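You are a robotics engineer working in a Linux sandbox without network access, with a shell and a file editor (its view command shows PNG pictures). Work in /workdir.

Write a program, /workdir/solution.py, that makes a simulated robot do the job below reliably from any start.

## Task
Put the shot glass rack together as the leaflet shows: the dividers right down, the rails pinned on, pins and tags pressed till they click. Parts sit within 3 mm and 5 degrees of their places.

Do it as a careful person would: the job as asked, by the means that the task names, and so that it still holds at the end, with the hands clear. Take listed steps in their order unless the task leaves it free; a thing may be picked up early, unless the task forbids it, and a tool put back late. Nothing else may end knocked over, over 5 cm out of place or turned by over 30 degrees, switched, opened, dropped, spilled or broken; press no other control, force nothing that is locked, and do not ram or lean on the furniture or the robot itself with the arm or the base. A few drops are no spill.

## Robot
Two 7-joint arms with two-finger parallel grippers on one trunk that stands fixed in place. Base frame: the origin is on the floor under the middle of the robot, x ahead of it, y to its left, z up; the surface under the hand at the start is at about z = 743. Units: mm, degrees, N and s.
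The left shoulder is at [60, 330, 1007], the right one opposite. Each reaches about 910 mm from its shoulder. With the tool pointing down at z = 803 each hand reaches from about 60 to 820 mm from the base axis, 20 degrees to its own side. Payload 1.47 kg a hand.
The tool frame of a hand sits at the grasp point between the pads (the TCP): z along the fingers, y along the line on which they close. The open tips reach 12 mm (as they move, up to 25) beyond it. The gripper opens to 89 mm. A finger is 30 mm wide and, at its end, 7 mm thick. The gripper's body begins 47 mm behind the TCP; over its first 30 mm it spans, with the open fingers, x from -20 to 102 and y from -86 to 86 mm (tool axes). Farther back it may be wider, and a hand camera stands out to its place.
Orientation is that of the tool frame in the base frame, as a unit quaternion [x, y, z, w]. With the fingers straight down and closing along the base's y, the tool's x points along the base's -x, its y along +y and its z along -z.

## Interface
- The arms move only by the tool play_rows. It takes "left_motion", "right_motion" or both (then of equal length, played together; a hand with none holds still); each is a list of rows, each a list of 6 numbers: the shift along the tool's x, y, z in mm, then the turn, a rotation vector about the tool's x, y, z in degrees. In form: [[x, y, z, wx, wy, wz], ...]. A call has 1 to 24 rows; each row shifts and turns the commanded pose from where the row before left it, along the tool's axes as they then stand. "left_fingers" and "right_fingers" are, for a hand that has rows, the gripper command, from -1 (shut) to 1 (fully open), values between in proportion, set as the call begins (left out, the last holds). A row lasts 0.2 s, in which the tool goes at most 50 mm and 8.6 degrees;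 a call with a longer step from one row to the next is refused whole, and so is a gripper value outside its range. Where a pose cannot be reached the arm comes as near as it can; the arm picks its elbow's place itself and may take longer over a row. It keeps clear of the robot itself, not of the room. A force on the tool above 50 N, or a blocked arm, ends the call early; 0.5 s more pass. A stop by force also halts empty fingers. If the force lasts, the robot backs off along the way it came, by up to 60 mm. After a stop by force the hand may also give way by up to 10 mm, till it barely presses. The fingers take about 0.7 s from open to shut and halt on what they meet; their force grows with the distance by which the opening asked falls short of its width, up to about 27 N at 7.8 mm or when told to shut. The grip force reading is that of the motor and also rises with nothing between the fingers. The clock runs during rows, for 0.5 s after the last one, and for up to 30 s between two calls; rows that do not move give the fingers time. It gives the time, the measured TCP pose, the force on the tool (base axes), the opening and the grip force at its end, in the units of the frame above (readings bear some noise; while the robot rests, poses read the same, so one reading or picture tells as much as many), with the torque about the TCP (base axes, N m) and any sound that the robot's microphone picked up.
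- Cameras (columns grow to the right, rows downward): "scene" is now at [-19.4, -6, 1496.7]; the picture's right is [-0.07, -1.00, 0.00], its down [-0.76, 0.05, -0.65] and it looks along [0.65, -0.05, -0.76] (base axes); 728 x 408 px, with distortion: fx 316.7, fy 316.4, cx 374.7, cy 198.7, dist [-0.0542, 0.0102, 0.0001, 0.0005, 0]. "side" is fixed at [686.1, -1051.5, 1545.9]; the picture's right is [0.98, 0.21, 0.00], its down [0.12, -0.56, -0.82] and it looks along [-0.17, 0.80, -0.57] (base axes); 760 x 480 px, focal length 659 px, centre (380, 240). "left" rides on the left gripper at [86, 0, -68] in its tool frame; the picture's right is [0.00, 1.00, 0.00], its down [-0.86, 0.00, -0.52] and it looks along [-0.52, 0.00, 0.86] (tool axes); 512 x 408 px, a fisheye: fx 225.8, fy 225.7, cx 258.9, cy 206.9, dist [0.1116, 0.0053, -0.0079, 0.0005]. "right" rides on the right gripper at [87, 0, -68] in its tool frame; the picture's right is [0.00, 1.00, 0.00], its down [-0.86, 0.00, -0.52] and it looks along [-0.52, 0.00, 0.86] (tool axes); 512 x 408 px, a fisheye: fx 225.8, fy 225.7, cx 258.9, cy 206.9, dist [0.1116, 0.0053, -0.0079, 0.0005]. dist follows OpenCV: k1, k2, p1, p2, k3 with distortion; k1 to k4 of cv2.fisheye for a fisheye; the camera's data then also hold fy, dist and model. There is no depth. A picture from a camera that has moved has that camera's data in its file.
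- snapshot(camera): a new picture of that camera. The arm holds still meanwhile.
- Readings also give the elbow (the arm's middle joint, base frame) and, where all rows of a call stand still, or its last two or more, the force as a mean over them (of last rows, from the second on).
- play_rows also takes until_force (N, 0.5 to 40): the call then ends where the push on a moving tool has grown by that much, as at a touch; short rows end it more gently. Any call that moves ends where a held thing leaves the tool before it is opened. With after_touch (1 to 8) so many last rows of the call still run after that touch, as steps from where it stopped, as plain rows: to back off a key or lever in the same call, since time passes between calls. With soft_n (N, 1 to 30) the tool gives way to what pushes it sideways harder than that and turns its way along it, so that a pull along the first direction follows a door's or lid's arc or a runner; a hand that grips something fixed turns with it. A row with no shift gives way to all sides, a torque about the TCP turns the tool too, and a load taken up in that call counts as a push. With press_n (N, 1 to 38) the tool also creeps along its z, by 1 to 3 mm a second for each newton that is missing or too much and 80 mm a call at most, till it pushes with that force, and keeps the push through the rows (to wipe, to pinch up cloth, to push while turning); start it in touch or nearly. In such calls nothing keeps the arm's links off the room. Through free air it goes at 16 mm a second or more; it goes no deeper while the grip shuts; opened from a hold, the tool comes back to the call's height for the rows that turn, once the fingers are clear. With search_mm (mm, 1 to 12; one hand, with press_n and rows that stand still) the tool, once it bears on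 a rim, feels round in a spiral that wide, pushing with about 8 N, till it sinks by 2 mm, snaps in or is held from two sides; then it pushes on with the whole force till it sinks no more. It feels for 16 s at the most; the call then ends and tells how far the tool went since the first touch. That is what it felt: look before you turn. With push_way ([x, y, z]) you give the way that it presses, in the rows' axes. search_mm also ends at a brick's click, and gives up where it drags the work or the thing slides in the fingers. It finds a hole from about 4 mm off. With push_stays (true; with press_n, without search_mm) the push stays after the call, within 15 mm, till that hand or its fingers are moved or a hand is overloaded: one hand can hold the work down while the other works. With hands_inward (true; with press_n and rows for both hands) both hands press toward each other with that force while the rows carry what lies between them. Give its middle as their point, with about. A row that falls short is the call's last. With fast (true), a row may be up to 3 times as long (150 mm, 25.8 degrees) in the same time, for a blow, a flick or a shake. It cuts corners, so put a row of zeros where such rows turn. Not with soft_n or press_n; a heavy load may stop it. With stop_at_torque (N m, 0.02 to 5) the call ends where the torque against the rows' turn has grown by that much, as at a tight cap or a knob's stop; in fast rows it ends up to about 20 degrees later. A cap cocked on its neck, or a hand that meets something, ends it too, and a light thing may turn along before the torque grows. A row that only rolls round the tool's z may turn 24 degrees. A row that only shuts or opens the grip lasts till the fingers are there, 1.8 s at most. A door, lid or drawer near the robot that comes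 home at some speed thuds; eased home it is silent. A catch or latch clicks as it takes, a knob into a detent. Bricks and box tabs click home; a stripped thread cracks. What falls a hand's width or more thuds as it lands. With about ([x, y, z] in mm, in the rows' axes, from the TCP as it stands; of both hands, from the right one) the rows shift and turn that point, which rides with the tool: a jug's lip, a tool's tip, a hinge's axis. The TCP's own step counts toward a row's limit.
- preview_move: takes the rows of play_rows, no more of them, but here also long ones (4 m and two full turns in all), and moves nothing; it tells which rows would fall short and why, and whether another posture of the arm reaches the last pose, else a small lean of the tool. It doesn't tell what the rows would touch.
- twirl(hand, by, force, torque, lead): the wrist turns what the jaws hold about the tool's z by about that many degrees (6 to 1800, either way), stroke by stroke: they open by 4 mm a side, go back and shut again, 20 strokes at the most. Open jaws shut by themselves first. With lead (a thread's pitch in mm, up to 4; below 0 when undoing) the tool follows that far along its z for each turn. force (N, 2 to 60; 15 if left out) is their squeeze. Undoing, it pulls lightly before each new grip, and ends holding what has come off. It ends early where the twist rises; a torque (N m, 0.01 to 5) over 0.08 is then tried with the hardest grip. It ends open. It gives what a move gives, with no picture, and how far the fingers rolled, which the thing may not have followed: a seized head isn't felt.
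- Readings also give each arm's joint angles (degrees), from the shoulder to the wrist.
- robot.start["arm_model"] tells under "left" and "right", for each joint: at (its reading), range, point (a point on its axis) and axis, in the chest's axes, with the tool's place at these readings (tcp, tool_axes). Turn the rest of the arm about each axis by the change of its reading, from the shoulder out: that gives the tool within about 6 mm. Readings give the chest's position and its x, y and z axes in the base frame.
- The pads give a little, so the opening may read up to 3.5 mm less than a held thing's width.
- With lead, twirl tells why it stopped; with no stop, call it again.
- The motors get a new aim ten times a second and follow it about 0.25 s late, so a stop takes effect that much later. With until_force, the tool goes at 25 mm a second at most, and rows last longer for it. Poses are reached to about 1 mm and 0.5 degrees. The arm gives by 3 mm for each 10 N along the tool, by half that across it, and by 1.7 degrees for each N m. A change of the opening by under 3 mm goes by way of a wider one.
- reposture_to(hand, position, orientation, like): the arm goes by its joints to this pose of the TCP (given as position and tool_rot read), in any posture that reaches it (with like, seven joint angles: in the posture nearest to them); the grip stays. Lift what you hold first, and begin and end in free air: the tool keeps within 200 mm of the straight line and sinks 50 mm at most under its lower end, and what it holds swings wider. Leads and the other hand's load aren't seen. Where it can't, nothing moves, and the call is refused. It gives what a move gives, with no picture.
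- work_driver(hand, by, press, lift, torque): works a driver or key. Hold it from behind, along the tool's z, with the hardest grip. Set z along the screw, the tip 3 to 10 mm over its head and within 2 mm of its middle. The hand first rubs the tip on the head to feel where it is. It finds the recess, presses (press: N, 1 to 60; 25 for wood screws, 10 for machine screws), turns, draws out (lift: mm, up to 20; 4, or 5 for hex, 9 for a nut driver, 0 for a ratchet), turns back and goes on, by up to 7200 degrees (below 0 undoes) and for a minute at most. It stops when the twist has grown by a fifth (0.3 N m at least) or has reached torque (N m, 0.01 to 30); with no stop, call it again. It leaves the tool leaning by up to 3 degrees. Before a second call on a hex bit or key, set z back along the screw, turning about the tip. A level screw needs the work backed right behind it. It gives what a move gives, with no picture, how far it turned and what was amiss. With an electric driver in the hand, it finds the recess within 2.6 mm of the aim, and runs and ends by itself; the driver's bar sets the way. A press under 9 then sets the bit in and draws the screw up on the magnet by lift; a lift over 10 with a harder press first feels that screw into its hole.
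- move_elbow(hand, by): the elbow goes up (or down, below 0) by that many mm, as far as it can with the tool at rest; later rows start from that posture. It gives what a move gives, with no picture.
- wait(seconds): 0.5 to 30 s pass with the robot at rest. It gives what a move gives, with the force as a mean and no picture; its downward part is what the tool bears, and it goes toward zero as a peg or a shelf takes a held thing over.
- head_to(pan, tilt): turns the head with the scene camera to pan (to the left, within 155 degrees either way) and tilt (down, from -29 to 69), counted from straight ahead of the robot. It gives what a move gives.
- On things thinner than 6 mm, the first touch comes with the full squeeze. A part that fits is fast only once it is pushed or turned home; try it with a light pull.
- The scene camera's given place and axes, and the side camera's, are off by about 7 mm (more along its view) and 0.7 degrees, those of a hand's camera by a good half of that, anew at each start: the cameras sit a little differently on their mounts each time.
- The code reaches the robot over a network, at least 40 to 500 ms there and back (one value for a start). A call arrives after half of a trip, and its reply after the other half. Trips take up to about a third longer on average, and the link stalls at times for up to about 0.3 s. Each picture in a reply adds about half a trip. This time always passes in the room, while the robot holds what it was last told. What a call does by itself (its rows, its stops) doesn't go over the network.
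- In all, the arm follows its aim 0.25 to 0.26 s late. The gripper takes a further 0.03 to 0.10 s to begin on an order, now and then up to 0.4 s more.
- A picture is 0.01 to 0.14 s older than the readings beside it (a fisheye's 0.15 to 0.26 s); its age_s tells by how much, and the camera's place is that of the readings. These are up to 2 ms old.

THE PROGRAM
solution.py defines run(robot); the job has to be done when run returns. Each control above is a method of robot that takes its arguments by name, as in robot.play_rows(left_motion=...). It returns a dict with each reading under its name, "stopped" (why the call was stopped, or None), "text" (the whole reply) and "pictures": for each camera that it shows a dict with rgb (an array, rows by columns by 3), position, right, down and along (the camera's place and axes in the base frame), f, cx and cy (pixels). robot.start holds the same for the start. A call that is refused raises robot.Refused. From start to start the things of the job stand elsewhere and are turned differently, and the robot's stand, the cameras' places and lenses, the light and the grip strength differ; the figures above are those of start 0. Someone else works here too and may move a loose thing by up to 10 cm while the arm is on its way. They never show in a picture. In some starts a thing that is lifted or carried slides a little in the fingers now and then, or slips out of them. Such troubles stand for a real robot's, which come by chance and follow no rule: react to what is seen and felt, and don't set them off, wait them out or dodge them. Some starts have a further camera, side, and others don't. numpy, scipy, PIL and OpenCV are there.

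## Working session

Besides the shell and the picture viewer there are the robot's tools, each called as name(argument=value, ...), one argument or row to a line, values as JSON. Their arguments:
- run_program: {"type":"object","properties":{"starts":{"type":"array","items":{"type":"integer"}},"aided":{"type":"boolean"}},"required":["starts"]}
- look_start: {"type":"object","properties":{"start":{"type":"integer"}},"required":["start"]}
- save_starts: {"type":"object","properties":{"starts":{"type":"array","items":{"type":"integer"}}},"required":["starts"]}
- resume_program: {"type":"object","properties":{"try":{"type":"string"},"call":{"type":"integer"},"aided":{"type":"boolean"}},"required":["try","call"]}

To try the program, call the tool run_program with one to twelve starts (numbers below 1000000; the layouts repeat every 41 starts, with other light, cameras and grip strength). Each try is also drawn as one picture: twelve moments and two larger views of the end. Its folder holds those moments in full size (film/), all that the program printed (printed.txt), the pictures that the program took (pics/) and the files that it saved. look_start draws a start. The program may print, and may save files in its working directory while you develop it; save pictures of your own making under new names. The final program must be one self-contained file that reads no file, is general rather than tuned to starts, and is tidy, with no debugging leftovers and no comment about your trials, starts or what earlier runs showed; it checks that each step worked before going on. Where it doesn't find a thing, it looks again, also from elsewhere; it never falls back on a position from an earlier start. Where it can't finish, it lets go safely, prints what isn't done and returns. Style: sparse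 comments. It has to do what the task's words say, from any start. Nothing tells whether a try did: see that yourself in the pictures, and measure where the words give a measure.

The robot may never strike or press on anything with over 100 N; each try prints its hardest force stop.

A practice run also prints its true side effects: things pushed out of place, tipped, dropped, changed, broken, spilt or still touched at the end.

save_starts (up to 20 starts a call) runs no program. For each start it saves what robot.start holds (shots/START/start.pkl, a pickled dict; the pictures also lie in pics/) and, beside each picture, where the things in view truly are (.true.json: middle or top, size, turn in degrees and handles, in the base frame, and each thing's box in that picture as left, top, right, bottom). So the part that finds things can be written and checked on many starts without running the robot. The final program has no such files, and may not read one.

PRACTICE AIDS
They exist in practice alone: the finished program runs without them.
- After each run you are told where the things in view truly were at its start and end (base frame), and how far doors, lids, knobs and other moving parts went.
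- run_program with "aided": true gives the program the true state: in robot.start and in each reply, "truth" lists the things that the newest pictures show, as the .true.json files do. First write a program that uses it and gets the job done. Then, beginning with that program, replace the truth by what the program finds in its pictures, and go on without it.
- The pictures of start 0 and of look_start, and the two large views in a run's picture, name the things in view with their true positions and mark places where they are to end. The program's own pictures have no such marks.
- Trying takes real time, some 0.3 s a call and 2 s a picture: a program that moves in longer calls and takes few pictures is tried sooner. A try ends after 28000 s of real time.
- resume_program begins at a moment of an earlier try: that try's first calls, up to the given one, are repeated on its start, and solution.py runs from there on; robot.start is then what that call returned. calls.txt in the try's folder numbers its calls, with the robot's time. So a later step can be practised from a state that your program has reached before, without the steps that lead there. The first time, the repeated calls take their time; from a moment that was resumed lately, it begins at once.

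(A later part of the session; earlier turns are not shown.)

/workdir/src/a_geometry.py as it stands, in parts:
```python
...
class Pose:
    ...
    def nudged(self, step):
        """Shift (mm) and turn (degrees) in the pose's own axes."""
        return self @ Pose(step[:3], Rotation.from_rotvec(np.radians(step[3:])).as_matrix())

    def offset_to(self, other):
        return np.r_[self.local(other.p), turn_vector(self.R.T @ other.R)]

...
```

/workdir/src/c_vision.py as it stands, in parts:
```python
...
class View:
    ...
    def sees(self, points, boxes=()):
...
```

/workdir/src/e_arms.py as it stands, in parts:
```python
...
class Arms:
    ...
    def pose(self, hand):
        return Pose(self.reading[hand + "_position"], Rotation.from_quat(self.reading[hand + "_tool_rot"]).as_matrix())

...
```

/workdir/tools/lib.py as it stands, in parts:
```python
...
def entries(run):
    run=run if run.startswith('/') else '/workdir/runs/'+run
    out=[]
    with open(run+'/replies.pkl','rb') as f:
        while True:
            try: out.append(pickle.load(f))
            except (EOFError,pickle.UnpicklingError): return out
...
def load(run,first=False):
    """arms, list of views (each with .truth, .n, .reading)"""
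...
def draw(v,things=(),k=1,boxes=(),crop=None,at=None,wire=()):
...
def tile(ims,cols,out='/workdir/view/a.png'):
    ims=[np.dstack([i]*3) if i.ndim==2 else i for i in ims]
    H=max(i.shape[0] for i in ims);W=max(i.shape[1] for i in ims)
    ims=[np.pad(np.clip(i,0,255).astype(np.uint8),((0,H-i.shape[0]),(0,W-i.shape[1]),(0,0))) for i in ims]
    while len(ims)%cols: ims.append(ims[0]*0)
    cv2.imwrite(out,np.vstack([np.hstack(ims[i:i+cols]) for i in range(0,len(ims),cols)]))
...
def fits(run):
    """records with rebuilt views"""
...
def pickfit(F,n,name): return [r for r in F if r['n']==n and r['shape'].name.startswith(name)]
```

```bash
cd /workdir && cat tools/hooks.py tools/debug.py tools/lib.py tools/build.sh tools/t_search.py tools/t_plan.py; ls runs; nproc; free -g
```

```text
# ---- development hooks ----
def _P(P): return (P.p, P.R)
def _true(th):
    T = globals().get('_truth') or []
    n = {'rack': 'shot glass rack', 'rail': 'top rail', 'pin': 'push pin', 'tag': 'rack tag'}.get(th.shape.name, th.shape.name)
    c = [t for t in T if t['name'] == n]
    if not c: return ''
    p = th.pose.p + (30 * Z if n == 'shot glass rack' else 0)
    t = min(c, key=lambda t: np.linalg.norm(p - t['centre']))
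    return '| err %s y%d t%d' % (np.round(p - t['centre']), t['yaw'], t['tilt'])
def _th(t): return '%s q%.2f %s %s' % (t.shape.name, t.quality, fmt(t.pose), _true(t))
def _install():
    import inspect
    G = globals(); out = open('fits.pkl', 'wb')
    def after(cls, name, f):
        old = getattr(cls, name)
        def new(self, *a, **k):
            r = old(self, *a, **k); f(self, r, *a, **k); return r
        setattr(cls, name, new)
    def before(cls, name, f):
        old = getattr(cls, name)
        def new(self, *a, **k):
            f(self, *a, **k); return old(self, *a, **k)
        setattr(cls, name, new)
    def look(self, hand):
        r = self.robot.snapshot(camera=hand); v = self.view_of(hand, r['pictures'][hand]); v.n = LOG.n; v.hand = hand
        G['_truth'] = (r.get('truth') or []); return v
    Arms.look = look
    def pack(views): return [(v.n, v.hand, _P(v.camera.mount), v.camera.cast, [(_P(b.pose), b.half) for b in v.grippers]) for v in views]
    old_refit, old_search, old_cal = refit, search, calibrate
    def _refit(views, thing, boxes, spread, axes):
        t = _time.process_time(); r = old_refit(views, thing, boxes, spread, axes)
        _pickle.dump(dict(kind='refit', n=LOG.n, views=pack(views), shape=thing.shape.name, marks=thing.shape.marks, pose=_P(thing.pose), boxes=[(_P(b.pose), b.half) for b in boxes], spread=spread, axes=axes, result=[(_P(r.pose), r.quality)]), out); out.flush()
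        d = Pose(thing.pose.p, axes).offset_to(Pose(r.pose.p, r.pose.R @ thing.pose.R.T @ axes))
        DBG('   ', inspect.stack()[1].function, _th(r), 'moved', d, '%.0fs' % (_time.process_time() - t)); return r
    def _search(views, shape, centre, half, boxes=(), floors=(MAT_Z,), count=1, known=()):
        t = _time.process_time(); r = old_search(views, shape, centre, half, boxes, floors, count, known)
        _pickle.dump(dict(kind='search', n=LOG.n, views=pack(views), shape=shape.name, centre=centre, half=half, boxes=[(_P(b.pose), b.half) for b in boxes], floors=floors, count=count, known=[_P(k.pose) for k in known], result=[(_P(x.pose), x.quality) for x in r]), out); out.flush()
        DBG('  search', shape.name, count, '%.0fs' % (_time.process_time() - t))
        for x in r: DBG('     ', _th(x))
        return r
    def _cal(views, rack):
        r = old_cal(views, rack); DBG('calibrated', fmt(r), [Pose().offset_to(c.mount) for c in {v.camera: 0 for v in views}]); return r
    G.update(refit=_refit, search=_search, calibrate=_cal, print=lambda *a, **k: (DBG('PRINT', *a), _print(*a, **k)))
    after(Job, 'choose', lambda s, h, *a: DBG(' choose', h.thing.shape.name, h.thing.pose.p, h.hand, {FIT: 'FIT', PASS: 'PASS', MOVE: 'MOVE'}[h.use], 'w', h.width, 'gap', h.gap, 'aside', h.aside, 'lean %.0f yaw %.0f cost %.1f' % (angle(h.pose.R[:, 2], -Z), lean_and_yaw(h.pose.R)[1], h.cost)))
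    before(Job, 'fill', lambda s, slot: DBG('FILL', s.bench.slots.index(slot), slot.shape.name))
    before(Job, 'pass_on', lambda s, h: DBG(' pass_on', h))
    before(Job, 'lay_aside', lambda s, h: DBG(' lay_aside', h))
    before(Job, 'press', lambda s, h, slot: DBG(' press', h))
    after(Job, 'pick', lambda s, r, h: DBG(' picked', r, 'gap', s.arms.gap(h.hand)))
    after(Job, 'watch', lambda s, r, h, p: DBG('  watch', {k: (s.arms.pose(k).p.round(), round(lean_and_yaw(s.arms.pose(k).R)[1])) for k in HANDS}))
    before(Arms, 'park', lambda s, h, o: DBG('  park', h))
    def felt(s, r, h, goal, force, step): DBG('    feel', h, r, 'rest', goal.p - s.pose(h).p, 'F', s.force(h) if hasattr(s, 'force') else s.reading[h + '_ft_force'])
    after(Arms, 'feel', felt)
_hooks = [_install]


# ---- development logger ----
import pickle as _pickle, time as _time, traceback as _tb, sys as _sys
np.set_printoptions(precision=1, suppress=True, linewidth=220)
_out = None
def _say(*a):
    global _out
    if _out is None: _out = open('debug.txt', 'w') if 'LOG' in globals() else _sys.stdout
    _print(*a, file=_out, flush=True)
_print = print
class _Log:
    def __init__(s, robot):
        s.r, s.Refused, s.start = robot, robot.Refused, robot.start
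        s.f = open('replies.pkl', 'wb'); s.n = 0; s.t0 = _time.time(); s.last = robot.start; s.pics = 0
        s.put('start', {}, robot.start)
    def put(s, name, args, reply):
        d = dict(reply)
        if d.get('pictures'):
            d['pictures'] = {k: {**v, 'rgb': cv2.imencode('.png', v['rgb'])[1]} for k, v in d['pictures'].items()}
        _pickle.dump((name, args, d), s.f); s.f.flush()
    def __getattr__(s, name):
        def call(**args):
            try: reply = getattr(s.r, name)(**args)
            except s.Refused as e:
                s.put(name, args, {'refused': str(e)}); _say('   . REFUSED', name, str(e)[:200]); raise
            s.n += 1; s.put(name, args, reply); s.pics += name == 'snapshot'
            if name == 'preview_move' and 'fall short' in reply['text']: _say('   . preview', reply['text'][:260].replace('\n', ' '))
            if 'left_position' in reply:
                s.last = reply
                if reply['stopped'] or reply.get('heard'):
                    h = 'left' if 'left_motion' in args else 'right'
                    _say('   . #%d' % s.n, h, reply[h + '_position'], 'F', reply[h + '_ft_force'], 'gap', reply[h + '_finger_gap'], (reply['stopped'] or '')[:90], reply.get('heard') or '')
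            return reply
        return call
def DBG(*a):
    L = globals().get('LOG')
    _say('[#%d p%d %.0fs]' % (L.n, L.pics, L.last['clock']) if L else '', *a)
def fmt(P): return '%s yaw %.1f tilt %.1f' % (np.round(P.p, 1), P.yaw, angle(P.R[:, 2], Z))
_run = run
def run(robot):
    global LOG
    LOG = _Log(robot)
    for _f in globals().get('_hooks', []): _f()
    try: _run(LOG)
    except Exception: _tb.print_exc(file=_sys.stdout)
    print('END calls %d pics %d clock %.0f real %.0f cpu %.0f' % (LOG.n, LOG.pics, LOG.last['clock'], _time.time() - LOG.t0, _time.process_time()))
import glob,pickle,sys,time,json
for _f in sorted(glob.glob('/workdir/src/*.py')): exec(compile(open(_f).read(),_f,'exec'))
np.set_printoptions(precision=1,suppress=True,linewidth=200)
def entries(run):
    run=run if run.startswith('/') else '/workdir/runs/'+run
    out=[]
    with open(run+'/replies.pkl','rb') as f:
        while True:
            try: out.append(pickle.load(f))
            except (EOFError,pickle.UnpicklingError): return out
def decode(d):
    d=dict(d)
    if d.get('pictures'): d['pictures']={k:{**v,'rgb':cv2.imdecode(v['rgb'],1)} for k,v in d['pictures'].items()}
    return d
class Fake:
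    class Refused(Exception): pass
    def __init__(s,start): s.start=start
def load(run,first=False):
    """arms, list of views (each with .truth, .n, .reading)"""
    E=entries(run); A=Arms(Fake(decode(E[0][2]))); V=[]; n=0
    if first:
        for h in HANDS: A.view_of(h,A.reading['pictures'][h])
    for name,args,d in E[1:]:
        n+='refused' not in d
        if 'left_position' in d: A.reading=d
        if name=='snapshot' and args['camera'] in HANDS:
            v=A.view_of(args['camera'],decode(d)['pictures'][args['camera']]); v.truth=d.get('truth'); v.n=n; v.reading=A.reading; V.append(v)
    return A,V
def alltruth(V):
    d={}
    for v in V:
        for t in v.truth or []: d[(t['name'],tuple(t['centre']))]=t
    return list(d.values())
def mkview(l,cams):
    A=Arms(Fake(l['state'])); A.cameras=cams
    return A.view_of(l['cam'],l['pic'])
def draw(v,things=(),k=1,boxes=(),crop=None,at=None,wire=()):
    im=cv2.resize(v.rgb,None,fx=k,fy=k,interpolation=cv2.INTER_CUBIC)[...,::-1].copy(); pts=[]
    for t in things:
        for e in edge_points(v,t,boxes):
            for q in e[2]:
                pts.append(q); cv2.circle(im,tuple(np.round(((q+.5)*k-.5)*8).astype(int)),8 if k>1 else 4,(255,0,255) if t.shape.colour!='red' else (0,255,0),-1,cv2.LINE_AA,3)
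    for b in wire:
        c=b.corners()
        for i in range(8):
            for j in (1,2,4):
                if not i&j:
                    l=c[i]+np.linspace(0,1,20)[:,None]*(c[i|j]-c[i]); q=(v.project(l)+.5)*k-.5
                    cv2.polylines(im,[np.round(q*8).astype(np.int32)],False,(0,255,255),1,cv2.LINE_AA,3)
    if at is not None: pts=[v.project(np.array(at,float))]
    if crop and pts:
        c=np.clip((np.mean(pts,0)*k).astype(int),0,np.array(im.shape[1::-1])-1); im=np.pad(im,((crop,crop),(crop,crop),(0,0)))[c[1]:c[1]+2*crop,c[0]:c[0]+2*crop]
    elif crop: im=im[:2*crop,:2*crop]*0
    return im
def tile(ims,cols,out='/workdir/view/a.png'):
    ims=[np.dstack([i]*3) if i.ndim==2 else i for i in ims]
    H=max(i.shape[0] for i in ims);W=max(i.shape[1] for i in ims)
    ims=[np.pad(np.clip(i,0,255).astype(np.uint8),((0,H-i.shape[0]),(0,W-i.shape[1]),(0,0))) for i in ims]
    while len(ims)%cols: ims.append(ims[0]*0)
    cv2.imwrite(out,np.vstack([np.hstack(ims[i:i+cols]) for i in range(0,len(ims),cols)]))
def fmt(P): return '%s yaw %.1f tilt %.1f'%(np.round(P.p,1),P.yaw,angle(P.R[:,2],Z))
SH={s.name:s for s in (MAT,RACK,LONG,SHORT,RAIL,PIN,TAG)}
def pictures(run):
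    out={}; n=0
    for name,args,d in entries(run)[1:]:
        n+='refused' not in d
        if name=='snapshot': out[n]=(d,args['camera'])
    return out
def fits(run):
    """records with rebuilt views"""
    P=pictures(run); out=[]; cache={}
    with open('/workdir/runs/'+run+'/fits.pkl','rb') as f:
        while True:
            try: r=pickle.load(f)
            except (EOFError,pickle.UnpicklingError): return out
            V=[]
            for n,h,mount,cast,g in r['views']:
                c=Camera.__new__(Camera); c.mount=Pose(*mount); c.cast=cast
                if n not in cache: cache[n]=decode(P[n][0])['pictures'][h]
                v=View(cache[n],c,[Box(Pose(*p),hf) for p,hf in g]); v.n=n; v.truth=P[n][0].get('truth'); V.append(v)
            r['views']=V; r['boxes']=[Box(Pose(*p),hf) for p,hf in r['boxes']]; sh=SH[r['shape']]
            if r['kind']=='refit' and sh is RACK: sh=copy.copy(RACK); sh.marks=r['marks']
            r['shape']=sh; r['result']=[Thing(sh,Pose(*p),q) for p,q in r['result']]
            if r['kind']=='refit': r['thing']=Thing(sh,Pose(*r['pose']))
            else: r['known']=[Thing(sh,Pose(*p)) for p in r['known']]
            out.append(r)
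def rerun(r):
    if r['kind']=='refit': return [refit(r['views'],r['thing'],r['boxes'],r['spread'],r['axes'])]
    return search(r['views'],r['shape'],r['centre'],r['half'],r['boxes'],r['floors'],r['count'],r['known'])
def pickfit(F,n,name): return [r for r in F if r['n']==n and r['shape'].name.startswith(name)]
#!/bin/bash
cd /workdir; cat src/*.py "$@" tools/hooks.py tools/debug.py > solution.py; python3 -m py_compile solution.py
exec(open('/workdir/tools/lib.py').read())
NAME={'rack':'shot glass rack','rail':'top rail','pin':'push pin','tag':'rack tag'}
def cmp(th,T):
    c=[t for t in T if t['name']==NAME.get(th.shape.name,th.shape.name)]
    if not c: return ''
    t=min(c,key=lambda t:np.linalg.norm(th.pose.p-t['centre']))
    return 'err %s true y%d t%d'%(np.round(th.pose.p-t['centre']),t['yaw'],t['tilt'])
for s in sys.argv[1].split(','):
    A,V=load('008_start'+s,True); T=alltruth(V[2:]); print('==',s)
    def S(views,shape,*a,**k):
        t=time.time(); r=search(views,shape,*a,**k)
        for th in r: print('  %-13s q%.2f s%.2f'%(shape.name,th.quality,th.score),fmt(th.pose),cmp(th,T))
        print('  time %.1f'%(time.time()-t)); return r
    c=meshes([V[2]],vec(620,30,0),(200,250)); rack=S([V[2]],RACK,c,(45,45),floors=(739,743,747))[0]
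    p,e=calibrate(V[1:],rack.pose); rack=Thing(RACK,p); print(fmt(p),e)
    mat=S([V[7],V[16],V[15],V[6]],MAT,vec(650,20,0),(120,200))[0]
    hide=rack.boxes()+mat.boxes()[:2]
    m=mat.pose.p
    if 'd' in sys.argv[2]:
        S(V[4:8]+V[1:4],LONG,m+vec(0,200,0),(200,200),hide,count=2)
        S(V[4:8]+V[1:4],SHORT,m+vec(0,200,0),(200,200),hide,count=3)
    if 'r' in sys.argv[2]: S(V[12:],RAIL,m+vec(0,-200,0),(200,200),hide,count=2)
    if 'p' in sys.argv[2]:
        S(V[12:],PIN,m+vec(0,-270,0),(350,250),hide,count=4,floors=(741.5,745))
        S(V[12:],TAG,m+vec(0,-270,0),(350,250),hide,count=2,floors=(741.5,745))
exec(open('/workdir/tools/lib.py').read())
sys.path.insert(0,'/workdir/tools'); from truth import truth,start
def true_thing(t):
    n=t['name']; p=t['centre']
    if n=='shot glass rack': return Thing(RACK,flat((p[0],p[1],p[2]-30),t['yaw']))
    if n=='push pin': return Thing(PIN,Pose(p,turn(Z,t['yaw'])@turn(X,t['tilt'])))
    if n=='rack tag': return Thing(TAG,Pose(p,turn(Z,t['yaw']+90)@turn(X,t['tilt'])))
    sh={'long divider':LONG,'short divider':SHORT,'top rail':RAIL}.get(n)
    if sh: return Thing(sh,Pose(p,turn(Z,t['yaw'])@turn(X,t['tilt'])))
def world(s):
    T=truth(s); J=Job(Fake(start(s))); B=J.bench
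    B.things=[x for x in map(true_thing,T) if x]; B.rack=B.loose(RACK)[0]
    sd=sorted(B.loose(SHORT),key=lambda t:t.pose.p[1])
    B.mat=Thing(MAT,flat((round((np.median([t.pose.p[0] for t in sd])-619)/50)*50+619,sd[-1].pose.p[1]-319.5,743)))
    return J
if __name__=='__main__':
  for s in (range(41) if sys.argv[1]=='all' else map(int,sys.argv[1].split(','))):
    J=world(s); B=J.bench; out=[]; t0=time.time()
    B.rack.pose=flat((B.mat.pose.p[0]-260,0,740),90)
    for slot in B.slots:
        further=lambda h:J.cost_to_fit(h,slot)
        try:
            h=J.choose(B.loose(slot.shape),HANDS,further); B.things.remove(h.thing)
            if h.cost>float(sys.argv[2]) or h.use==MOVE: out.append('%s@%d,%d %s %s w%d g%d a%d lean%d c%.1f'%(slot.shape.name[:5],*h.thing.pose.p[:2],h.hand[0],{FIT:'FIT',PASS:'PASS',MOVE:'MOVE'}[h.use],h.width,h.gap,h.aside,angle(h.pose.R[:,2],-Z),h.cost))
        except Setback as e: out.append('FAIL %s %s'%(slot.shape.name,[np.round(t.pose.p) for t in B.loose(slot.shape)]))
        slot.done=True
    print(s,'%.0fs'%(time.time()-t0),' | '.join(out),flush=True)
004_start0
005_start0
006_start0
007_start0
008_start11
008_start12
008_start22
008_start3
008_start37
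008_start7
009_start0
009_start12
009_start3
2
               total        used        free      shared  buff/cache   available
Mem:               3           0           3           0           0           3
Swap:              0           0           0
```

```bash
cd /workdir && cut -c1-220 runs/009_start0/debug.txt | head -120; ls runs/009_start0 runs/009_start0/pics | head -70
```

```text
[#6 p2 4s]   park right
[#11 p3 10s]   search rack 1 1s
[#11 p3 10s]       rack q0.82 [606.   29.  743.4] yaw 167.1 tilt 0.5 | err [-2.  3.  0.] y-13 t0
[#20 p6 22s]   park left
[#34 p10 41s] calibrated [607.8  26.1 743. ] yaw 167.1 tilt 0.0 [array([-2.1, -0.7,  1.6, -0.6, -0.3, -0.1]), array([-2.8,  1.3, -0.6, -0. ,  0.1,  0. ])]
[#34 p10 41s]   search mat 1 1s
[#34 p10 41s]       mat q0.76 [616.8  18.7 743. ] yaw -0.2 tilt 0.0 
[#56 p16 85s]   search rail 2 5s
[#56 p16 85s]       rail q0.90 [ 621.  -120.1  749.1] yaw 179.0 tilt 0.1 | err [-0. -0.  0.] y-1 t0
[#56 p16 85s]       rail q0.86 [ 622.7 -176.4  748.9] yaw 7.2 tilt 0.0 | err [-0. -0. -0.] y7 t0
[#56 p16 85s]   search pin 4 9s
[#56 p16 85s]       pin q0.91 [ 439.7 -264.   749.8] yaw 167.5 tilt 90.8 | err [-1.  0.  1.] y168 t90
[#56 p16 85s]       pin q0.91 [ 635.7 -345.4  747.6] yaw -131.7 tilt 75.5 | err [-1. -0.  1.] y-131 t77
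[#56 p16 85s]       pin q0.90 [ 518.9 -342.6  748.1] yaw -94.9 tilt 73.0 | err [-1.  0.  1.] y-89 t77
[#56 p16 85s]       pin q0.85 [ 678.4 -457.3  747.7] yaw -166.3 tilt 62.4 | err [  41. -112.    1.] y-131 t77
[#56 p16 85s]       pin q0.83 [ 685.2 -273.1  753.1] yaw 178.3 tilt 90.7 | err [-1. -0.  1.] y178 t90
[#56 p16 85s]   search tag 2 4s
[#56 p16 85s]       tag q0.90 [ 768.5 -268.9  755.6] yaw 39.1 tilt 2.3 | err [-1.  0.  1.] y130 t0
[#56 p16 85s]       tag q0.85 [ 701.1 -332.2  753.3] yaw -178.8 tilt 3.6 | err [-1. -0.  1.] y92 t0
[#68 p20 114s]   search long divider 2 6s
[#68 p20 114s]       long divider q0.82 [618.8 195.  770.6] yaw -0.1 tilt 0.2 | err [-0. -0.  1.] y0 t0
[#68 p20 114s]       long divider q0.76 [619.  230.7 770.7] yaw -0.2 tilt 0.3 | err [-0. -0.  1.] y0 t0
[#68 p20 114s]       long divider q0.15 [625.9 211.4 770.2] yaw 169.6 tilt 0.6 | err [ 7. 16.  0.] y0 t0
[#68 p20 114s]   search short divider 3 6s
[#68 p20 114s]       short divider q0.86 [619.  303.2 770.4] yaw -0.2 tilt 0.2 | err [0. 0. 0.] y0 t0
[#68 p20 114s]       short divider q0.80 [619.2 267.3 770.3] yaw -0.1 tilt 0.2 | err [0. 0. 0.] y0 t0
[#68 p20 114s]       short divider q0.80 [618.9 339.1 770.3] yaw -0.1 tilt 0.6 | err [-0.  0.  0.] y0 t0
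[#68 p20 114s]       short divider q0.36 [617.3 321.2 768.2] yaw 167.3 tilt 1.8 | err [ -2. -18.  -2.] y0 t0
[#68 p20 114s]  choose rack [607.8  26.1 743. ] left FIT w 4.0 gap 20.0 aside 0 lean 0 yaw -103 cost 2.8
[#72 p21 134s]     recheck rack q0.75 [608.2  25.9 742.9] yaw 167.1 tilt 0.1 | err [ 0. -0. -0.] y-13 t0 moved [ 0.4 -0.1 -0.1  0.1  0.   0. ] 1s
[#75 p21 142s]     feel left True rest [ 0.6  1.  -0.1] F [-0.5, -0.2, -0.3]
[#78 p21 146s]  picked True gap 4.0
[#78 p21 146s]   park right
[#83 p21 155s]     feel left True rest [ 2.4 -0.4 -1.6] F [0.1, -0.1, -3.1]
   . #84 left [354.8, 122.1, 795.4] F [0.8, 0.3, -1.6] gap 4.0 stopped in row 9 (left hand): the force on the tool changed by as much as was asked; the c 
[#84 p21 158s]     feel left False rest [  0.8  -0.1 -14.5] F [0.8, 0.3, -1.6]
[#86 p21 161s] FILL 0 long divider
[#86 p21 161s]  choose long divider [618.8 195.  770.6] left FIT w 3 gap 19 aside 0 lean 0 yaw 180 cost 3.2
[#89 p22 164s]     recheck long divider q0.84 [619.3 195.  770.6] yaw -0.1 tilt 0.5 | err [ 0. -0.  1.] y0 t0 moved [ 0.5 -0.   0.   0.4 -0.2 -0. ] 0s
[#96 p22 175s]     feel left True rest [0.4 1.4 1.2] F [0.7, 0.2, 0.7]
[#100 p22 181s]  picked True gap 2.7
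[#107 p24 194s]   watch {'left': (array([386.,  -0., 881.]), 90), 'right': (array([493.,   1., 983.]), -180)}
[#107 p24 194s]     locate_rack rack q0.78 [355.6  -0.  739.9] yaw 90.0 tilt 0.0 | err [-0. -0. -0.] y-90 t0 moved [-0.1  0.2 -0.1  0.   0.  -0. ] 0s
[#107 p24 194s]     measure_load long divider q0.89 [385.3  -0.4 849.8] yaw -90.4 tilt 0.4 | err [-1. -0. -0.] y-90 t0 moved [ 0.1  0.4  0.4  0.2 -0.2  0.3] 0s
[#114 p24 205s]     feel left True rest [ 1.4  0.  -0.3] F [-0.2, -0.1, 0.3]
[#115 p24 209s]     feel left True rest [ 0.4  0.9 -0.2] F [-0.1, 1.1, -0.1]
   . #116 left [386.3, 1.1, 803.3] F [0.4, -0.5, 0.6] gap 2.7 stopped in row 12 (left hand): the force on the tool changed by as much as was asked; the  
[#116 p24 212s]     feel left False rest [-0.2 -0.8 -6.4] F [0.4, -0.5, 0.6]
[#120 p26 215s]     locate_rack rack q0.81 [355.7   0.2 740.1] yaw 90.2 tilt 0.0 | err [-0.  0.  0.] y-90 t0 moved [0.1 0.2 0.3 0.  0.  0.2] 0s
[#120 p26 215s]     misplacement long divider q0.74 [385.9   3.1 772.9] yaw 90.2 tilt 0.1 | err [-0.  2.  1.] y-90 t0 moved [ 2.8 -0.2  0.8  0.1  0.  -0. ] 4s
[#120 p26 215s] PRINT Trying again: the long divider does not sit right.
[#120 p26 215s] FILL 0 long divider
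[#120 p26 215s]  choose long divider [385.9   3.1 772.9] left FIT w 3 gap 19 aside 0 lean 0 yaw 90 cost 3.0
[#123 p27 220s]     recheck long divider q0.79 [386.    3.  772.9] yaw 90.2 tilt 0.0 | err [0. 2. 1.] y-90 t0 moved [ 0.1 -0.1  0.1 -0.  -0.1 -0. ] 0s
[#126 p27 226s]     feel left True rest [-0.6 -0.6 -0.1] F [0.0, 0.2, -0.2]
[#130 p27 232s]  picked True gap 2.9
[#136 p29 236s]   watch {'left': (array([386.,   2., 883.]), 90), 'right': (array([493.,   1., 984.]), -180)}
[#136 p29 236s]     locate_rack rack q0.77 [356.3   0.3 739.9] yaw 89.9 tilt 0.1 | err [-1.  0. -0.] y-90 t0 moved [ 0.5  0.1 -0.3  0.  -0.1 -0.3] 2s
[#136 p29 236s]     measure_load long divider q0.89 [386.1  -0.6 850.5] yaw 90.2 tilt 0.1 | err [0. 0. 0.] y-90 t0 moved [ 2.4  0.3  0.5  0.2 -0.   0.3] 0s
[#142 p29 247s]     feel left True rest [-0.1  0.3  1. ] F [-0.3, -0.7, -0.3]
[#143 p29 251s]     feel left True rest [-0.1  0.3 -1.5] F [0.4, -0.4, -0.7]
   . #144 left [387.0, 3.8, 804.6] F [0.1, 0.6, 0.9] gap 2.7 stopped in row 13 (left hand): the force on the tool changed by as much as was asked; the  
[#144 p29 254s]     feel left False rest [-0.3 -0.4 -6.4] F [0.1, 0.6, 0.9]
[#148 p31 257s]     locate_rack rack q0.78 [356.8   0.6 739.9] yaw 90.1 tilt 0.0 | err [-0. -0. -0.] y-90 t0 moved [0.5 0.3 0.1 0.  0.  0.2] 3s
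[#148 p31 257s]     misplacement long divider q0.76 [386.1  -3.6 771.9] yaw 90.1 tilt 1.9 | err [-1. -5. -0.] y-90 t0 moved [-4.2  0.6  0.   1.9 -0.1  0. ] 5s
[#148 p31 257s] PRINT Trying again: the long divider does not sit right.
[#148 p31 257s] FILL 0 long divider
[#148 p31 257s]  choose long divider [386.1  -3.6 771.9] right FIT w 3 gap 19 aside 0 lean 2 yaw -90 cost 2.9
[#148 p31 257s]   park left
[#153 p32 272s]     recheck long divider q0.94 [385.8  -2.5 772. ] yaw 90.1 tilt 1.8 | err [-1. -3. -0.] y-90 t0 moved [-0.4  1.2  0.  -0.  -0.1  0. ] 0s
[#160 p32 283s]     feel right True rest [-1.4 -0.6  0.6] F [0.3, 0.0, -0.2]
[#164 p32 290s]  picked True gap 2.7
[#171 p34 300s]   watch {'left': (array([490.,   1., 980.]), 180), 'right': (array([386.,   1., 882.]), -90)}
[#171 p34 300s]     locate_rack rack q0.76 [356.1   0.3 740. ] yaw 90.1 tilt 0.1 | err [-1.  0. -0.] y-90 t0 moved [-0.6 -0.2  0.1  0.  -0.   0. ] 3s
[#171 p34 300s]     measure_load long divider q0.87 [385.7   3.2 851.3] yaw 90.1 tilt 0.3 | err [-0.  0.  0.] y-90 t0 moved [ 3.1 -0.7 -0.7  0.1 -0.1  0. ] 0s
[#177 p34 312s]     feel right True rest [-0.2  0.7 -1.4] F [0.1, -0.4, -0.1]
[#178 p34 315s]     feel right True rest [0.4 1.4 2.4] F [0.5, -1.0, 0.6]
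   . #179 right [387.1, -2.4, 803.1] F [0.8, 0.7, 0.6] gap 2.7 stopped in row 10 (right hand): the force on the tool changed by as much as was asked; the 
[#179 p34 318s]     feel right False rest [-0.4  0.2 -6.6] F [0.8, 0.7, 0.6]
[#183 p36 321s]     locate_rack rack q0.75 [356.6  -0.3 740.1] yaw 90.1 tilt 0.2 | err [-0. -0.  0.] y-90 t0 moved [ 0.4 -0.7  0.1  0.1  0.  -0.1] 2s
[#183 p36 321s]     misplacement long divider q0.67 [386.8   3.2 773.5] yaw 90.0 tilt 0.4 | err [-0.  3.  1.] y-90 t0 moved [ 3.6 -0.3  1.4 -0.3  0.1 -0.1] 5s
[#183 p36 321s] PRINT Trying again: the long divider does not sit right.
[#183 p36 321s] FILL 0 long divider
[#183 p36 321s]  choose long divider [619.  230.7 770.7] left FIT w 3 gap 19 aside 0 lean 0 yaw 180 cost 3.4
[#186 p37 332s]     recheck long divider q0.78 [619.9 230.3 770.7] yaw -0.1 tilt 0.4 | err [ 1. -1.  1.] y0 t0 moved [ 0.9 -0.4 -0.  -0.2 -0.1  0.1] 0s
[#193 p37 343s]     feel left True rest [-0.5  0.1  1.4] F [0.1, -0.7, 0.4]
[#197 p37 349s]  picked True gap 3.0
[#197 p37 349s]   park right
[#206 p39 366s]   watch {'left': (array([387.,  -1., 882.]), 90), 'right': (array([488., -44., 986.]), 160)}
[#206 p39 366s]     locate_rack rack q0.81 [356.8  -0.1 740. ] yaw 90.0 tilt 0.2 | err [-0. -0.  0.] y-90 t0 moved [ 0.3  0.2 -0.  -0.  -0.  -0. ] 0s
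[#206 p39 366s]     measure_load long divider q0.87 [386.9   0.9 851.9] yaw -89.8 tilt 0.8 | err [-0. -0.  1.] y-90 t1 moved [-1.2  0.2 -0.   0.3 -0.7  0.2] 0s
   . #210 left [387.0, -2.3, 857.1] F [0.0, -1.3, 0.3] gap 3.0 stopped in row 5 (left hand): the force on the tool changed by as much as was asked; the c 
[#210 p39 372s]     feel left False rest [ 0.1  0.5 -8.7] F [0.0, -1.3, 0.3]
[#211 p39 373s] PRINT Trying again: the long divider did not go in.
[#211 p39 373s] FILL 0 long divider
[#217 p41 378s]   watch {'left': (array([388.,  -2., 882.]), 90), 'right': (array([496.,   0., 982.]), -180)}
[#217 p41 378s]     locate_rack rack q0.80 [356.8  -0.2 740. ] yaw 90.1 tilt 0.2 | err [-0. -0. -0.] y-90 t0 moved [ 0.  -0.1 -0.  -0.  -0.   0. ] 0s
[#217 p41 378s]     measure_load long divider q0.87 [387.4  -0.6 851.3] yaw -89.7 tilt 0.3 | err [ 0. -1.  0.] y-90 t0 moved [ 0.3 -0.2 -0.   0.2  0.1 -0. ] 0s
   . #224 left [385.8, -1.8, 857.1] F [-0.5, -0.7, 0.9] gap 3.0 stopped in row 6 (left hand): the force on the tool changed by as much as was asked; the c 
[#224 p41 388s]     feel left False rest [ 1.1  0.2 -8.7] F [-0.5, -0.7, 0.9]
[#225 p41 390s] PRINT Trying again: the long divider did not go in.
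[#225 p41 390s]  lay_aside left
[#225 p41 390s]   park right
[#231 p41 405s]     feel left True rest [2.6 1.2 0.8] F [-0.9, 1.3, -0.8]
   . #232 left [619.2, 77.5, 801.5] F [-0.3, -0.3, -0.3] gap 3.0 stopped in row 8 (left hand): the force on the tool changed by as much as was asked; the c 
[#232 p41 407s]     feel left False rest [ -0.9   1.2 -14.6] F [-0.3, -0.3, -0.3]
[#243 p44 420s] PRINT END calls 243 pics 44 clock 420 real 695 cpu 79
runs/009_start0:
calls.txt
debug.txt
film
film.png
fits.pkl
pics
printed.txt
replies.pkl
solution.py

runs/009_start0/pics:
000_left.json
000_left.png
000_right.json
000_right.png
000_scene.json
000_scene.png
000_side.json
000_side.png
003_left.json
003_left.png
006_right.json
006_right.png
012_left.json
012_left.png
016_left.json
016_left.png
019_left.json
019_left.png
023_left.json
023_left.png
029_right.json
029_right.png
033_right.json
033_right.png
036_right.json
036_right.png
040_right.json
040_right.png
044_right.json
044_right.png
049_right.json
049_right.png
054_right.json
054_right.png
058_right.json
058_right.png
063_right.json
063_right.png
068_right.json
068_right.png
072_left.json
072_left.png
076_left.json
076_left.png
079_left.json
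079_left.png
083_left.json
083_left.png
089_left.json
089_left.png
109_left.json
109_left.png
129_left.json
129_left.png
130_right.json
130_right.png
144_left.json
144_left.png
```

```bash
cd /workdir && cat > /tmp/t1.py <<'E'
exec(open('/workdir/tools/lib.py').read())
for run in ('009_start0','009_start12'):
    E=entries(run); n=0; prev=E[0][2]
    for name,args,d in E[1:]:
        n+='refused' not in d
        if name=='play_rows':
            h='left' if 'left_motion' in args else 'right'
            P=lambda r:Pose(r[h+'_position'],Rotation.from_quat(r[h+'_tool_rot']).as_matrix())
            g=P(prev)
            for r in args[h+'_motion']: g=g.nudged(np.array(r))
            cmd=P(prev).offset_to(g); err=g.offset_to(P(d))
            if np.linalg.norm(cmd[:3])<30 and np.linalg.norm(cmd)>0 and 'until_force' not in args and n<230: print(n,h[0],len(args[h+'_motion']),'cmd',np.round(cmd,1),'err',np.round(err,1))
        if 'left_position' in d: prev=d
E
python3 /tmp/t1.py | head -90
```

```text
19 l 11 cmd [-15.8 -17.6  11.2   0.2  -0.1 -64.9] err [ 0.3  1.3  1.5  0.1 -0.1  0.1]
33 r 11 cmd [-18.1  18.1   6.3   0.1  -0.1  65.2] err [-0.1  0.6 -1.6 -0.  -0.  -0.1]
40 r 5 cmd [ 3.6  0.4  0.4  0.3  0.9 16.1] err [-0.8  0.4 -0.7  0.3 -0.4 -0.2]
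73 l 5 cmd [-1.2  1.6 27.4 -0.3  0.  -0.1] err [ 0.9  0.2 -0.8 -0.2  0.   0.1]
74 l 3 cmd [-0.9 -0.2  0.8  0.2 -0.  -0.1] err [-0.3 -0.5 -0.  -0.2  0.   0.1]
78 l 6 cmd [ -0.1  -0.1 -30.    0.   -0.    0. ] err [ 0.2 -0.5  1.5  0.1  0.2 -0.2]
91 l 3 cmd [-1.5 -1.  -1.8 -0.1 -0.3 -0. ] err [-0.4 -0.8  0.5 -0.5 -0.3  0.1]
92 l 3 cmd [ 0.3  0.8 -0.5  0.5  0.3 -0.1] err [-0.7  0.4  0.5  0.1  0.3  0. ]
93 l 3 cmd [ 0.8 -0.4 -0.5 -0.1 -0.3 -0. ] err [ 0.8  0.6 -1.2  0.1 -0.  -0.3]
94 l 3 cmd [-0.7 -0.6  1.2 -0.1  0.   0.3] err [-0.1  0.4  1.   0.1 -0.   0.1]
95 l 3 cmd [ 0.1 -0.4 -1.  -0.1  0.  -0.1] err [-0.3 -0.6  0.1  0.1 -0.   0.1]
108 l 4 cmd [-0.4 -0.4 19.  -0.1  0.4 -0.4] err [-1.2  0.3  0.6  0.1  0.2 -0.2]
109 l 3 cmd [ 1.2 -0.3 -0.6 -0.1 -0.2  0.2] err [ 0.  -0.1 -0.3  0.1  0.2 -0.2]
110 l 3 cmd [-0.   0.1  0.3 -0.1 -0.2  0.2] err [ 0.1 -0.1 -0.2  0.1 -0.3  0.4]
111 l 3 cmd [-0.1  0.1  0.2 -0.1  0.3 -0.4] err [ 0.8  0.1  0.2 -0.4 -0.4 -0.2]
112 l 3 cmd [-0.8 -0.1 -0.2  0.4  0.4  0.2] err [-0.4 -0.8  0.2  0.1  0.2 -0.2]
113 l 3 cmd [ 0.4  0.8 -0.2 -0.1 -0.2  0.2] err [-0.3 -0.1  0.2  0.1  0.2  0.4]
122 l 4 cmd [-2.8 -0.  -2.6 -0.   0.1 -0. ] err [ 0.3 -0.1 -0.4  0.  -0.1  0. ]
124 l 5 cmd [-0.2  0.1 29.4 -0.   0.1  0. ] err [-0.4  0.5 -0.9 -0.1  0.4 -0.2]
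125 l 3 cmd [ 0.4 -0.5  0.9  0.1 -0.4  0.2] err [-0.2 -0.5  0.3 -0.1 -0.1 -0.2]
129 l 6 cmd [ -0.    0.1 -30.   -0.   -0.    0. ] err [ 0.3 -0.1 -0.5  0.  -0.   0.1]
132 l 4 cmd [  1.5   0.9 -13.4   0.1   0.1  -0.3] err [-1.6 -0.7  0.1 -0.1  0.  -0.2]
134 r 4 cmd [ 0.  0.  0.  0. -0. -0.] err [ 0.  0.  0. -0.  0.  0.]
137 l 4 cmd [-0.8 -0.3 19.6 -0.  -0.   0.3] err [-0.1 -0.6 -0.8  0.1  0.1  0.2]
138 l 3 cmd [ 0.1  0.6  0.8 -0.1 -0.1 -0.2] err [-0.1 -0.6  0.1  0.1  0.1  0.2]
139 l 3 cmd [ 0.2  0.6 -0.1 -0.1 -0.1 -0.2] err [-0.2  0.5  0.4  0.1  0.1 -0.3]
140 l 3 cmd [ 0.2 -0.5 -0.4 -0.1 -0.1  0.3] err [ 1.2  0.4 -0.7 -0.3 -0.4 -0.3]
141 l 3 cmd [-1.2 -0.4  0.7  0.3  0.4  0.3] err [-0.1  0.6  0.1  0.   0.   0.2]
154 r 5 cmd [ 2.2 -1.4 28.7 -0.   0.2 -0.1] err [ 0.1 -1.9 -1.1  0.  -0.2  0.1]
155 r 3 cmd [-0.1  1.9  1.1 -0.   0.2 -0.1] err [ 0.7  0.7 -0.2 -0.   0.2 -0.4]
156 r 3 cmd [-0.7 -0.7  0.2  0.  -0.2  0.4] err [-0.5 -0.7 -0.  -0.  -0.2  0.1]
157 r 3 cmd [ 0.5  0.7  0.   0.   0.2 -0.1] err [-0.2  0.5  0.3  0.   0.3  0.1]
158 r 3 cmd [ 0.2 -0.5 -0.3 -0.  -0.3 -0.1] err [ 0.5  0.6  0.3 -0.  -0.2  0.1]
159 r 3 cmd [-0.5 -0.6 -0.3  0.   0.2 -0.1] err [ 0.3 -0.6  0.1  0.   0.3 -0.4]
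166 r 4 cmd [  4.3  -3.5 -14.1  -2.   -0.1   0.1] err [-0.4 -0.3  0.3  0.1 -0.1 -0.1]
172 r 4 cmd [-2.9  0.3 20.3 -0.2  0.3  0. ] err [ 0.2 -0.5  1.  -0.3 -0.3 -0. ]
173 r 3 cmd [-0.2  0.5 -1.   0.3  0.3  0. ] err [-0.   0.2 -0.4  0.2  0.4  0.1]
174 r 3 cmd [ 0.  -0.2  0.4 -0.2 -0.4 -0.1] err [-0.  -1.  -0.2 -0.3 -0.3 -0. ]
175 r 3 cmd [0.  1.  0.2 0.3 0.3 0. ] err [ 1.1  0.3 -0.4  0.2 -0.1 -0. ]
176 r 3 cmd [-1.1 -0.3  0.4 -0.2  0.1  0. ] err [ 0.5 -0.2  0.2 -0.3  0.1  0.1]
187 l 5 cmd [ 0.8  2.7 29.3  0.3  0.2  0.1] err [-1.7  0.5 -0.2  0.1  0.3  0.2]
188 l 3 cmd [ 1.7 -0.5  0.2 -0.1 -0.3 -0.2] err [ 0.6  0.8 -0.1  0.2 -0.2 -0.3]
189 l 3 cmd [-0.6 -0.8  0.1 -0.2  0.2  0.3] err [-0.5  0.2 -0.   0.1  0.3  0.2]
190 l 3 cmd [ 0.5 -0.2  0.  -0.1 -0.3 -0.2] err [ 0.8  0.3 -0.   0.2 -0.2  0.2]
191 l 3 cmd [-0.8 -0.3  0.  -0.2  0.2 -0.2] err [ 0.7  0.2  0.1 -0.4 -0.3 -0.2]
192 l 3 cmd [-0.7 -0.2 -0.1  0.4  0.3  0.2] err [-0.7  0.   0.4  0.1  0.3 -0.2]
207 l 4 cmd [ 0.9 -0.  20.9 -0.5  0.4  0.1] err [ 1.8  1.6 -1.1  0.  -0.1  0.3]
208 l 3 cmd [-1.8 -1.6  1.1 -0.   0.1 -0.3] err [ 0.5 -0.4  0.7  0.  -0.1  0.3]
209 l 3 cmd [-0.5  0.5 -0.7 -0.   0.1 -0.3] err [ 0.   0.2 -0.2  0.  -0.1 -0.2]
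211 l 6 cmd [  0.1   0.1 -20.3  -0.    0.   -0. ] err [-1.4 -0.3 -0.7  0.  -0.   0. ]
213 l 4 cmd [ 0.9  0.3 -3.3 -0.   0.1  0.2] err [ 0.  -0.4 -0.2  0.  -0.1 -0.2]
218 l 4 cmd [-0.4  0.5 20.2 -0.1 -0.   0.2] err [ 0.5  0.5 -0.   0.   0.6  0.3]
219 l 3 cmd [-0.5 -0.5  0.  -0.  -0.6 -0.3] err [-0.1 -1.  -0.7 -0.3 -0.4 -0.2]
220 l 3 cmd [0.1 1.  0.7 0.3 0.4 0.2] err [-0.3 -0.   0.8  0.1  0.2  0.3]
221 l 3 cmd [ 0.3  0.  -0.8 -0.1 -0.2 -0.3] err [-0.   0.1 -0.1  0.2 -0.4 -0.2]
222 l 3 cmd [ 0.  -0.1  0.1 -0.2  0.4  0.2] err [-0.2  0.2 -0.   0.1  0.2  0.3]
223 l 3 cmd [ 0.2 -0.2  0.  -0.1 -0.2 -0.3] err [-0.1  0.   0.1 -0.4  0.1 -0.2]
225 l 6 cmd [  0.1   0.2 -20.3  -0.    0.   -0. ] err [-0.9 -1.5  0.2 -0.   0.2  0. ]
14 l 12 cmd [12.2  0.8  6.1  0.   0.  73.6] err [ 0.3 -0.1 -0.4  0.1  0.  -0.4]
20 l 11 cmd [-16.8 -19.2   7.9   0.2  -0.2 -65.1] err [ 1.3 -0.4  0.8 -0.1  0.1 -0. ]
30 r 14 cmd [-19.5   5.5  21.2  -6.9  -0.2  89.9] err [-0.8  1.1 -1.  -0.3  0.4 -0.2]
36 r 11 cmd [-6.1 12.2  8.3 -5.5 -2.6 64.7] err [ 0.  -0.9  0.6 -0.   0.2 -0. ]
76 l 6 cmd [ -0.  -0. -30.   0.  -0.   0.] err [ 0.3 -0.6  0.5  0.   0.3  0.2]
88 l 5 cmd [ 2.5  1.8 29.2  0.2 -0.   0.2] err [ 1.5  1.   0.2 -0.2  0.1 -0.2]
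89 l 3 cmd [-1.5 -1.  -0.2  0.2 -0.1  0.2] err [ 0.4  0.1 -0.1  0.4 -0.   0.3]
90 l 3 cmd [-0.4 -0.1  0.1 -0.4  0.  -0.3] err [-0.5 -0.8 -0.3 -0.2  0.1 -0.2]
91 l 3 cmd [ 0.5  0.8  0.3  0.2 -0.1  0.2] err [ 0.7  0.7  0.4  0.2 -0.5 -0.2]
92 l 3 cmd [-0.7 -0.7 -0.4 -0.2  0.5  0.2] err [ 0.1  0.5 -0.5 -0.2  0.1  0.3]
93 l 3 cmd [-0.1 -0.5  0.5  0.2 -0.1 -0.3] err [ 0.  -0.2  0.7  0.4 -0.  -0.2]
106 l 4 cmd [-0.2 -3.2 20.3 -0.4  0.3  0.2] err [-0.8 -0.5  0.2  0.3  0.1  0.3]
107 l 3 cmd [ 0.8  0.5 -0.2 -0.3 -0.1 -0.3] err [-0.1 -0.4  0.4 -0.2  0.3 -0.2]
108 l 3 cmd [ 0.1  0.4 -0.4  0.2 -0.3  0.2] err [ 0.3 -0.4 -0.4 -0.2 -0.2  0.3]
109 l 3 cmd [-0.3  0.4  0.4  0.2  0.2 -0.3] err [-0.1  0.2  0.2  0.3 -0.3 -0.2]
110 l 3 cmd [ 0.1 -0.2 -0.2 -0.3  0.3  0.2] err [-0.3  0.1  0.4 -0.2  0.3 -0.2]
111 l 3 cmd [ 0.3 -0.1 -0.4  0.2 -0.3  0.2] err [-0.2 -0.1 -0.5  0.2 -0.3  0.3]
124 r 5 cmd [ 0.9  1.4 28.8 -0.2  0.2 -0.3] err [ 0.3  0.3 -0.5 -0.2  0.2 -0.4]
125 r 3 cmd [-0.3 -0.3  0.5  0.2 -0.2  0.4] err [ 0.6  0.4  0.5  0.2 -0.2  0.1]
126 r 3 cmd [-0.6 -0.4 -0.5 -0.2  0.2 -0.1] err [-0.4 -0.4 -0.4 -0.2  0.2  0.1]
127 r 3 cmd [ 0.4  0.4  0.4  0.2 -0.2 -0.1] err [ 0.4  0.6  0.1  0.2 -0.2 -0.4]
128 r 3 cmd [-0.4 -0.6 -0.1 -0.2  0.2  0.4] err [-0.7 -0.6  0.2  0.2 -0.2  0.1]
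129 r 3 cmd [ 0.7  0.6 -0.2 -0.2  0.2 -0.1] err [ 0.2  0.3  0.2 -0.2  0.2  0.1]
133 r 6 cmd [ -0.   -0.1 -30.    0.   -0.    0. ] err [-0.4  0.3 -0.  -0.   0.   0.2]
136 r 4 cmd [  4.5  -2.1 -13.   -0.2  -0.1  -0. ] err [-0.2 -0.7 -0.4  0.2  0.   0. ]
142 r 4 cmd [-5.3  1.5 20.1  0.3  0.2 -0.3] err [ 0.  -0.2  0.8 -0.4 -0.1 -0.2]
143 r 3 cmd [-0.   0.3 -0.8  0.4  0.1  0.2] err [-0.2 -0.2  0.1  0.1  0.3 -0.2]
144 r 3 cmd [ 0.2  0.2 -0.1 -0.1 -0.3  0.2] err [-0.1  0.7 -0.7  0.2 -0.2  0.3]
145 r 3 cmd [ 0.1 -0.7  0.7 -0.2  0.2 -0.3] err [ 0.1 -0.3 -0.3  0.2 -0.2  0.3]
146 r 3 cmd [-0.1  0.3  0.3 -0.2  0.2 -0.3] err [ 0.4  0.   0.5 -0.4  0.4 -0.2]
147 r 3 cmd [-0.4 -0.  -0.5  0.4 -0.4  0.2] err [ 0.1  0.1 -0.5  0.2 -0.2 -0.2]
156 r 4 cmd [-1.1 -0.9 -0.7 -0.1 -0.1  0.8] err [-0.2 -0.1 -0.4  0.   0.2 -0.3]Exception ignored on flushing sys.stdout:
BrokenPipeError: [Errno 32] Broken pipe
```

```bash
cd /workdir && cat > /tmp/t2.py <<'E'
exec(open('/workdir/tools/lib.py').read())
F=fits('009_start0')
r=pickfit(F,56,'pin')[0]
jet=r['result'][3]
ims=[]
for v in r['views']:
    print(v.n, v.sees(jet.pose.p[None],r['boxes']), np.linalg.norm(v.pose.p-jet.pose.p))
    ims.append(draw(v,[jet],k=4,crop=160,at=jet.pose.p))
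tile(ims,3)
E
python3 /tmp/t2.py; cat start0/pics/000_scene.true.json | python3 -c "
import json,sys
d=json.load(sys.stdin)
d=d if isinstance(d,list) else d.get('things',d)
for t in d: print({k:v for k,v in t.items() if k!='box'})" | cut -c1-200
```

```text
37 [False] 341.5588326693726
41 [ True] 308.1427485233605
45 [ True] 399.95685057879206
48 [ True] 303.18457030556
52 [False] 448.1763337566614
56 [False] 601.0701638964719cat: start0/pics/000_scene.true.json: No such file or directory
Traceback (most recent call last):
  File "<string>", line 3, in <module>
    d=json.load(sys.stdin)
json.decoder.JSONDecodeError: Expecting value: line 1 column 1 (char 0)
```

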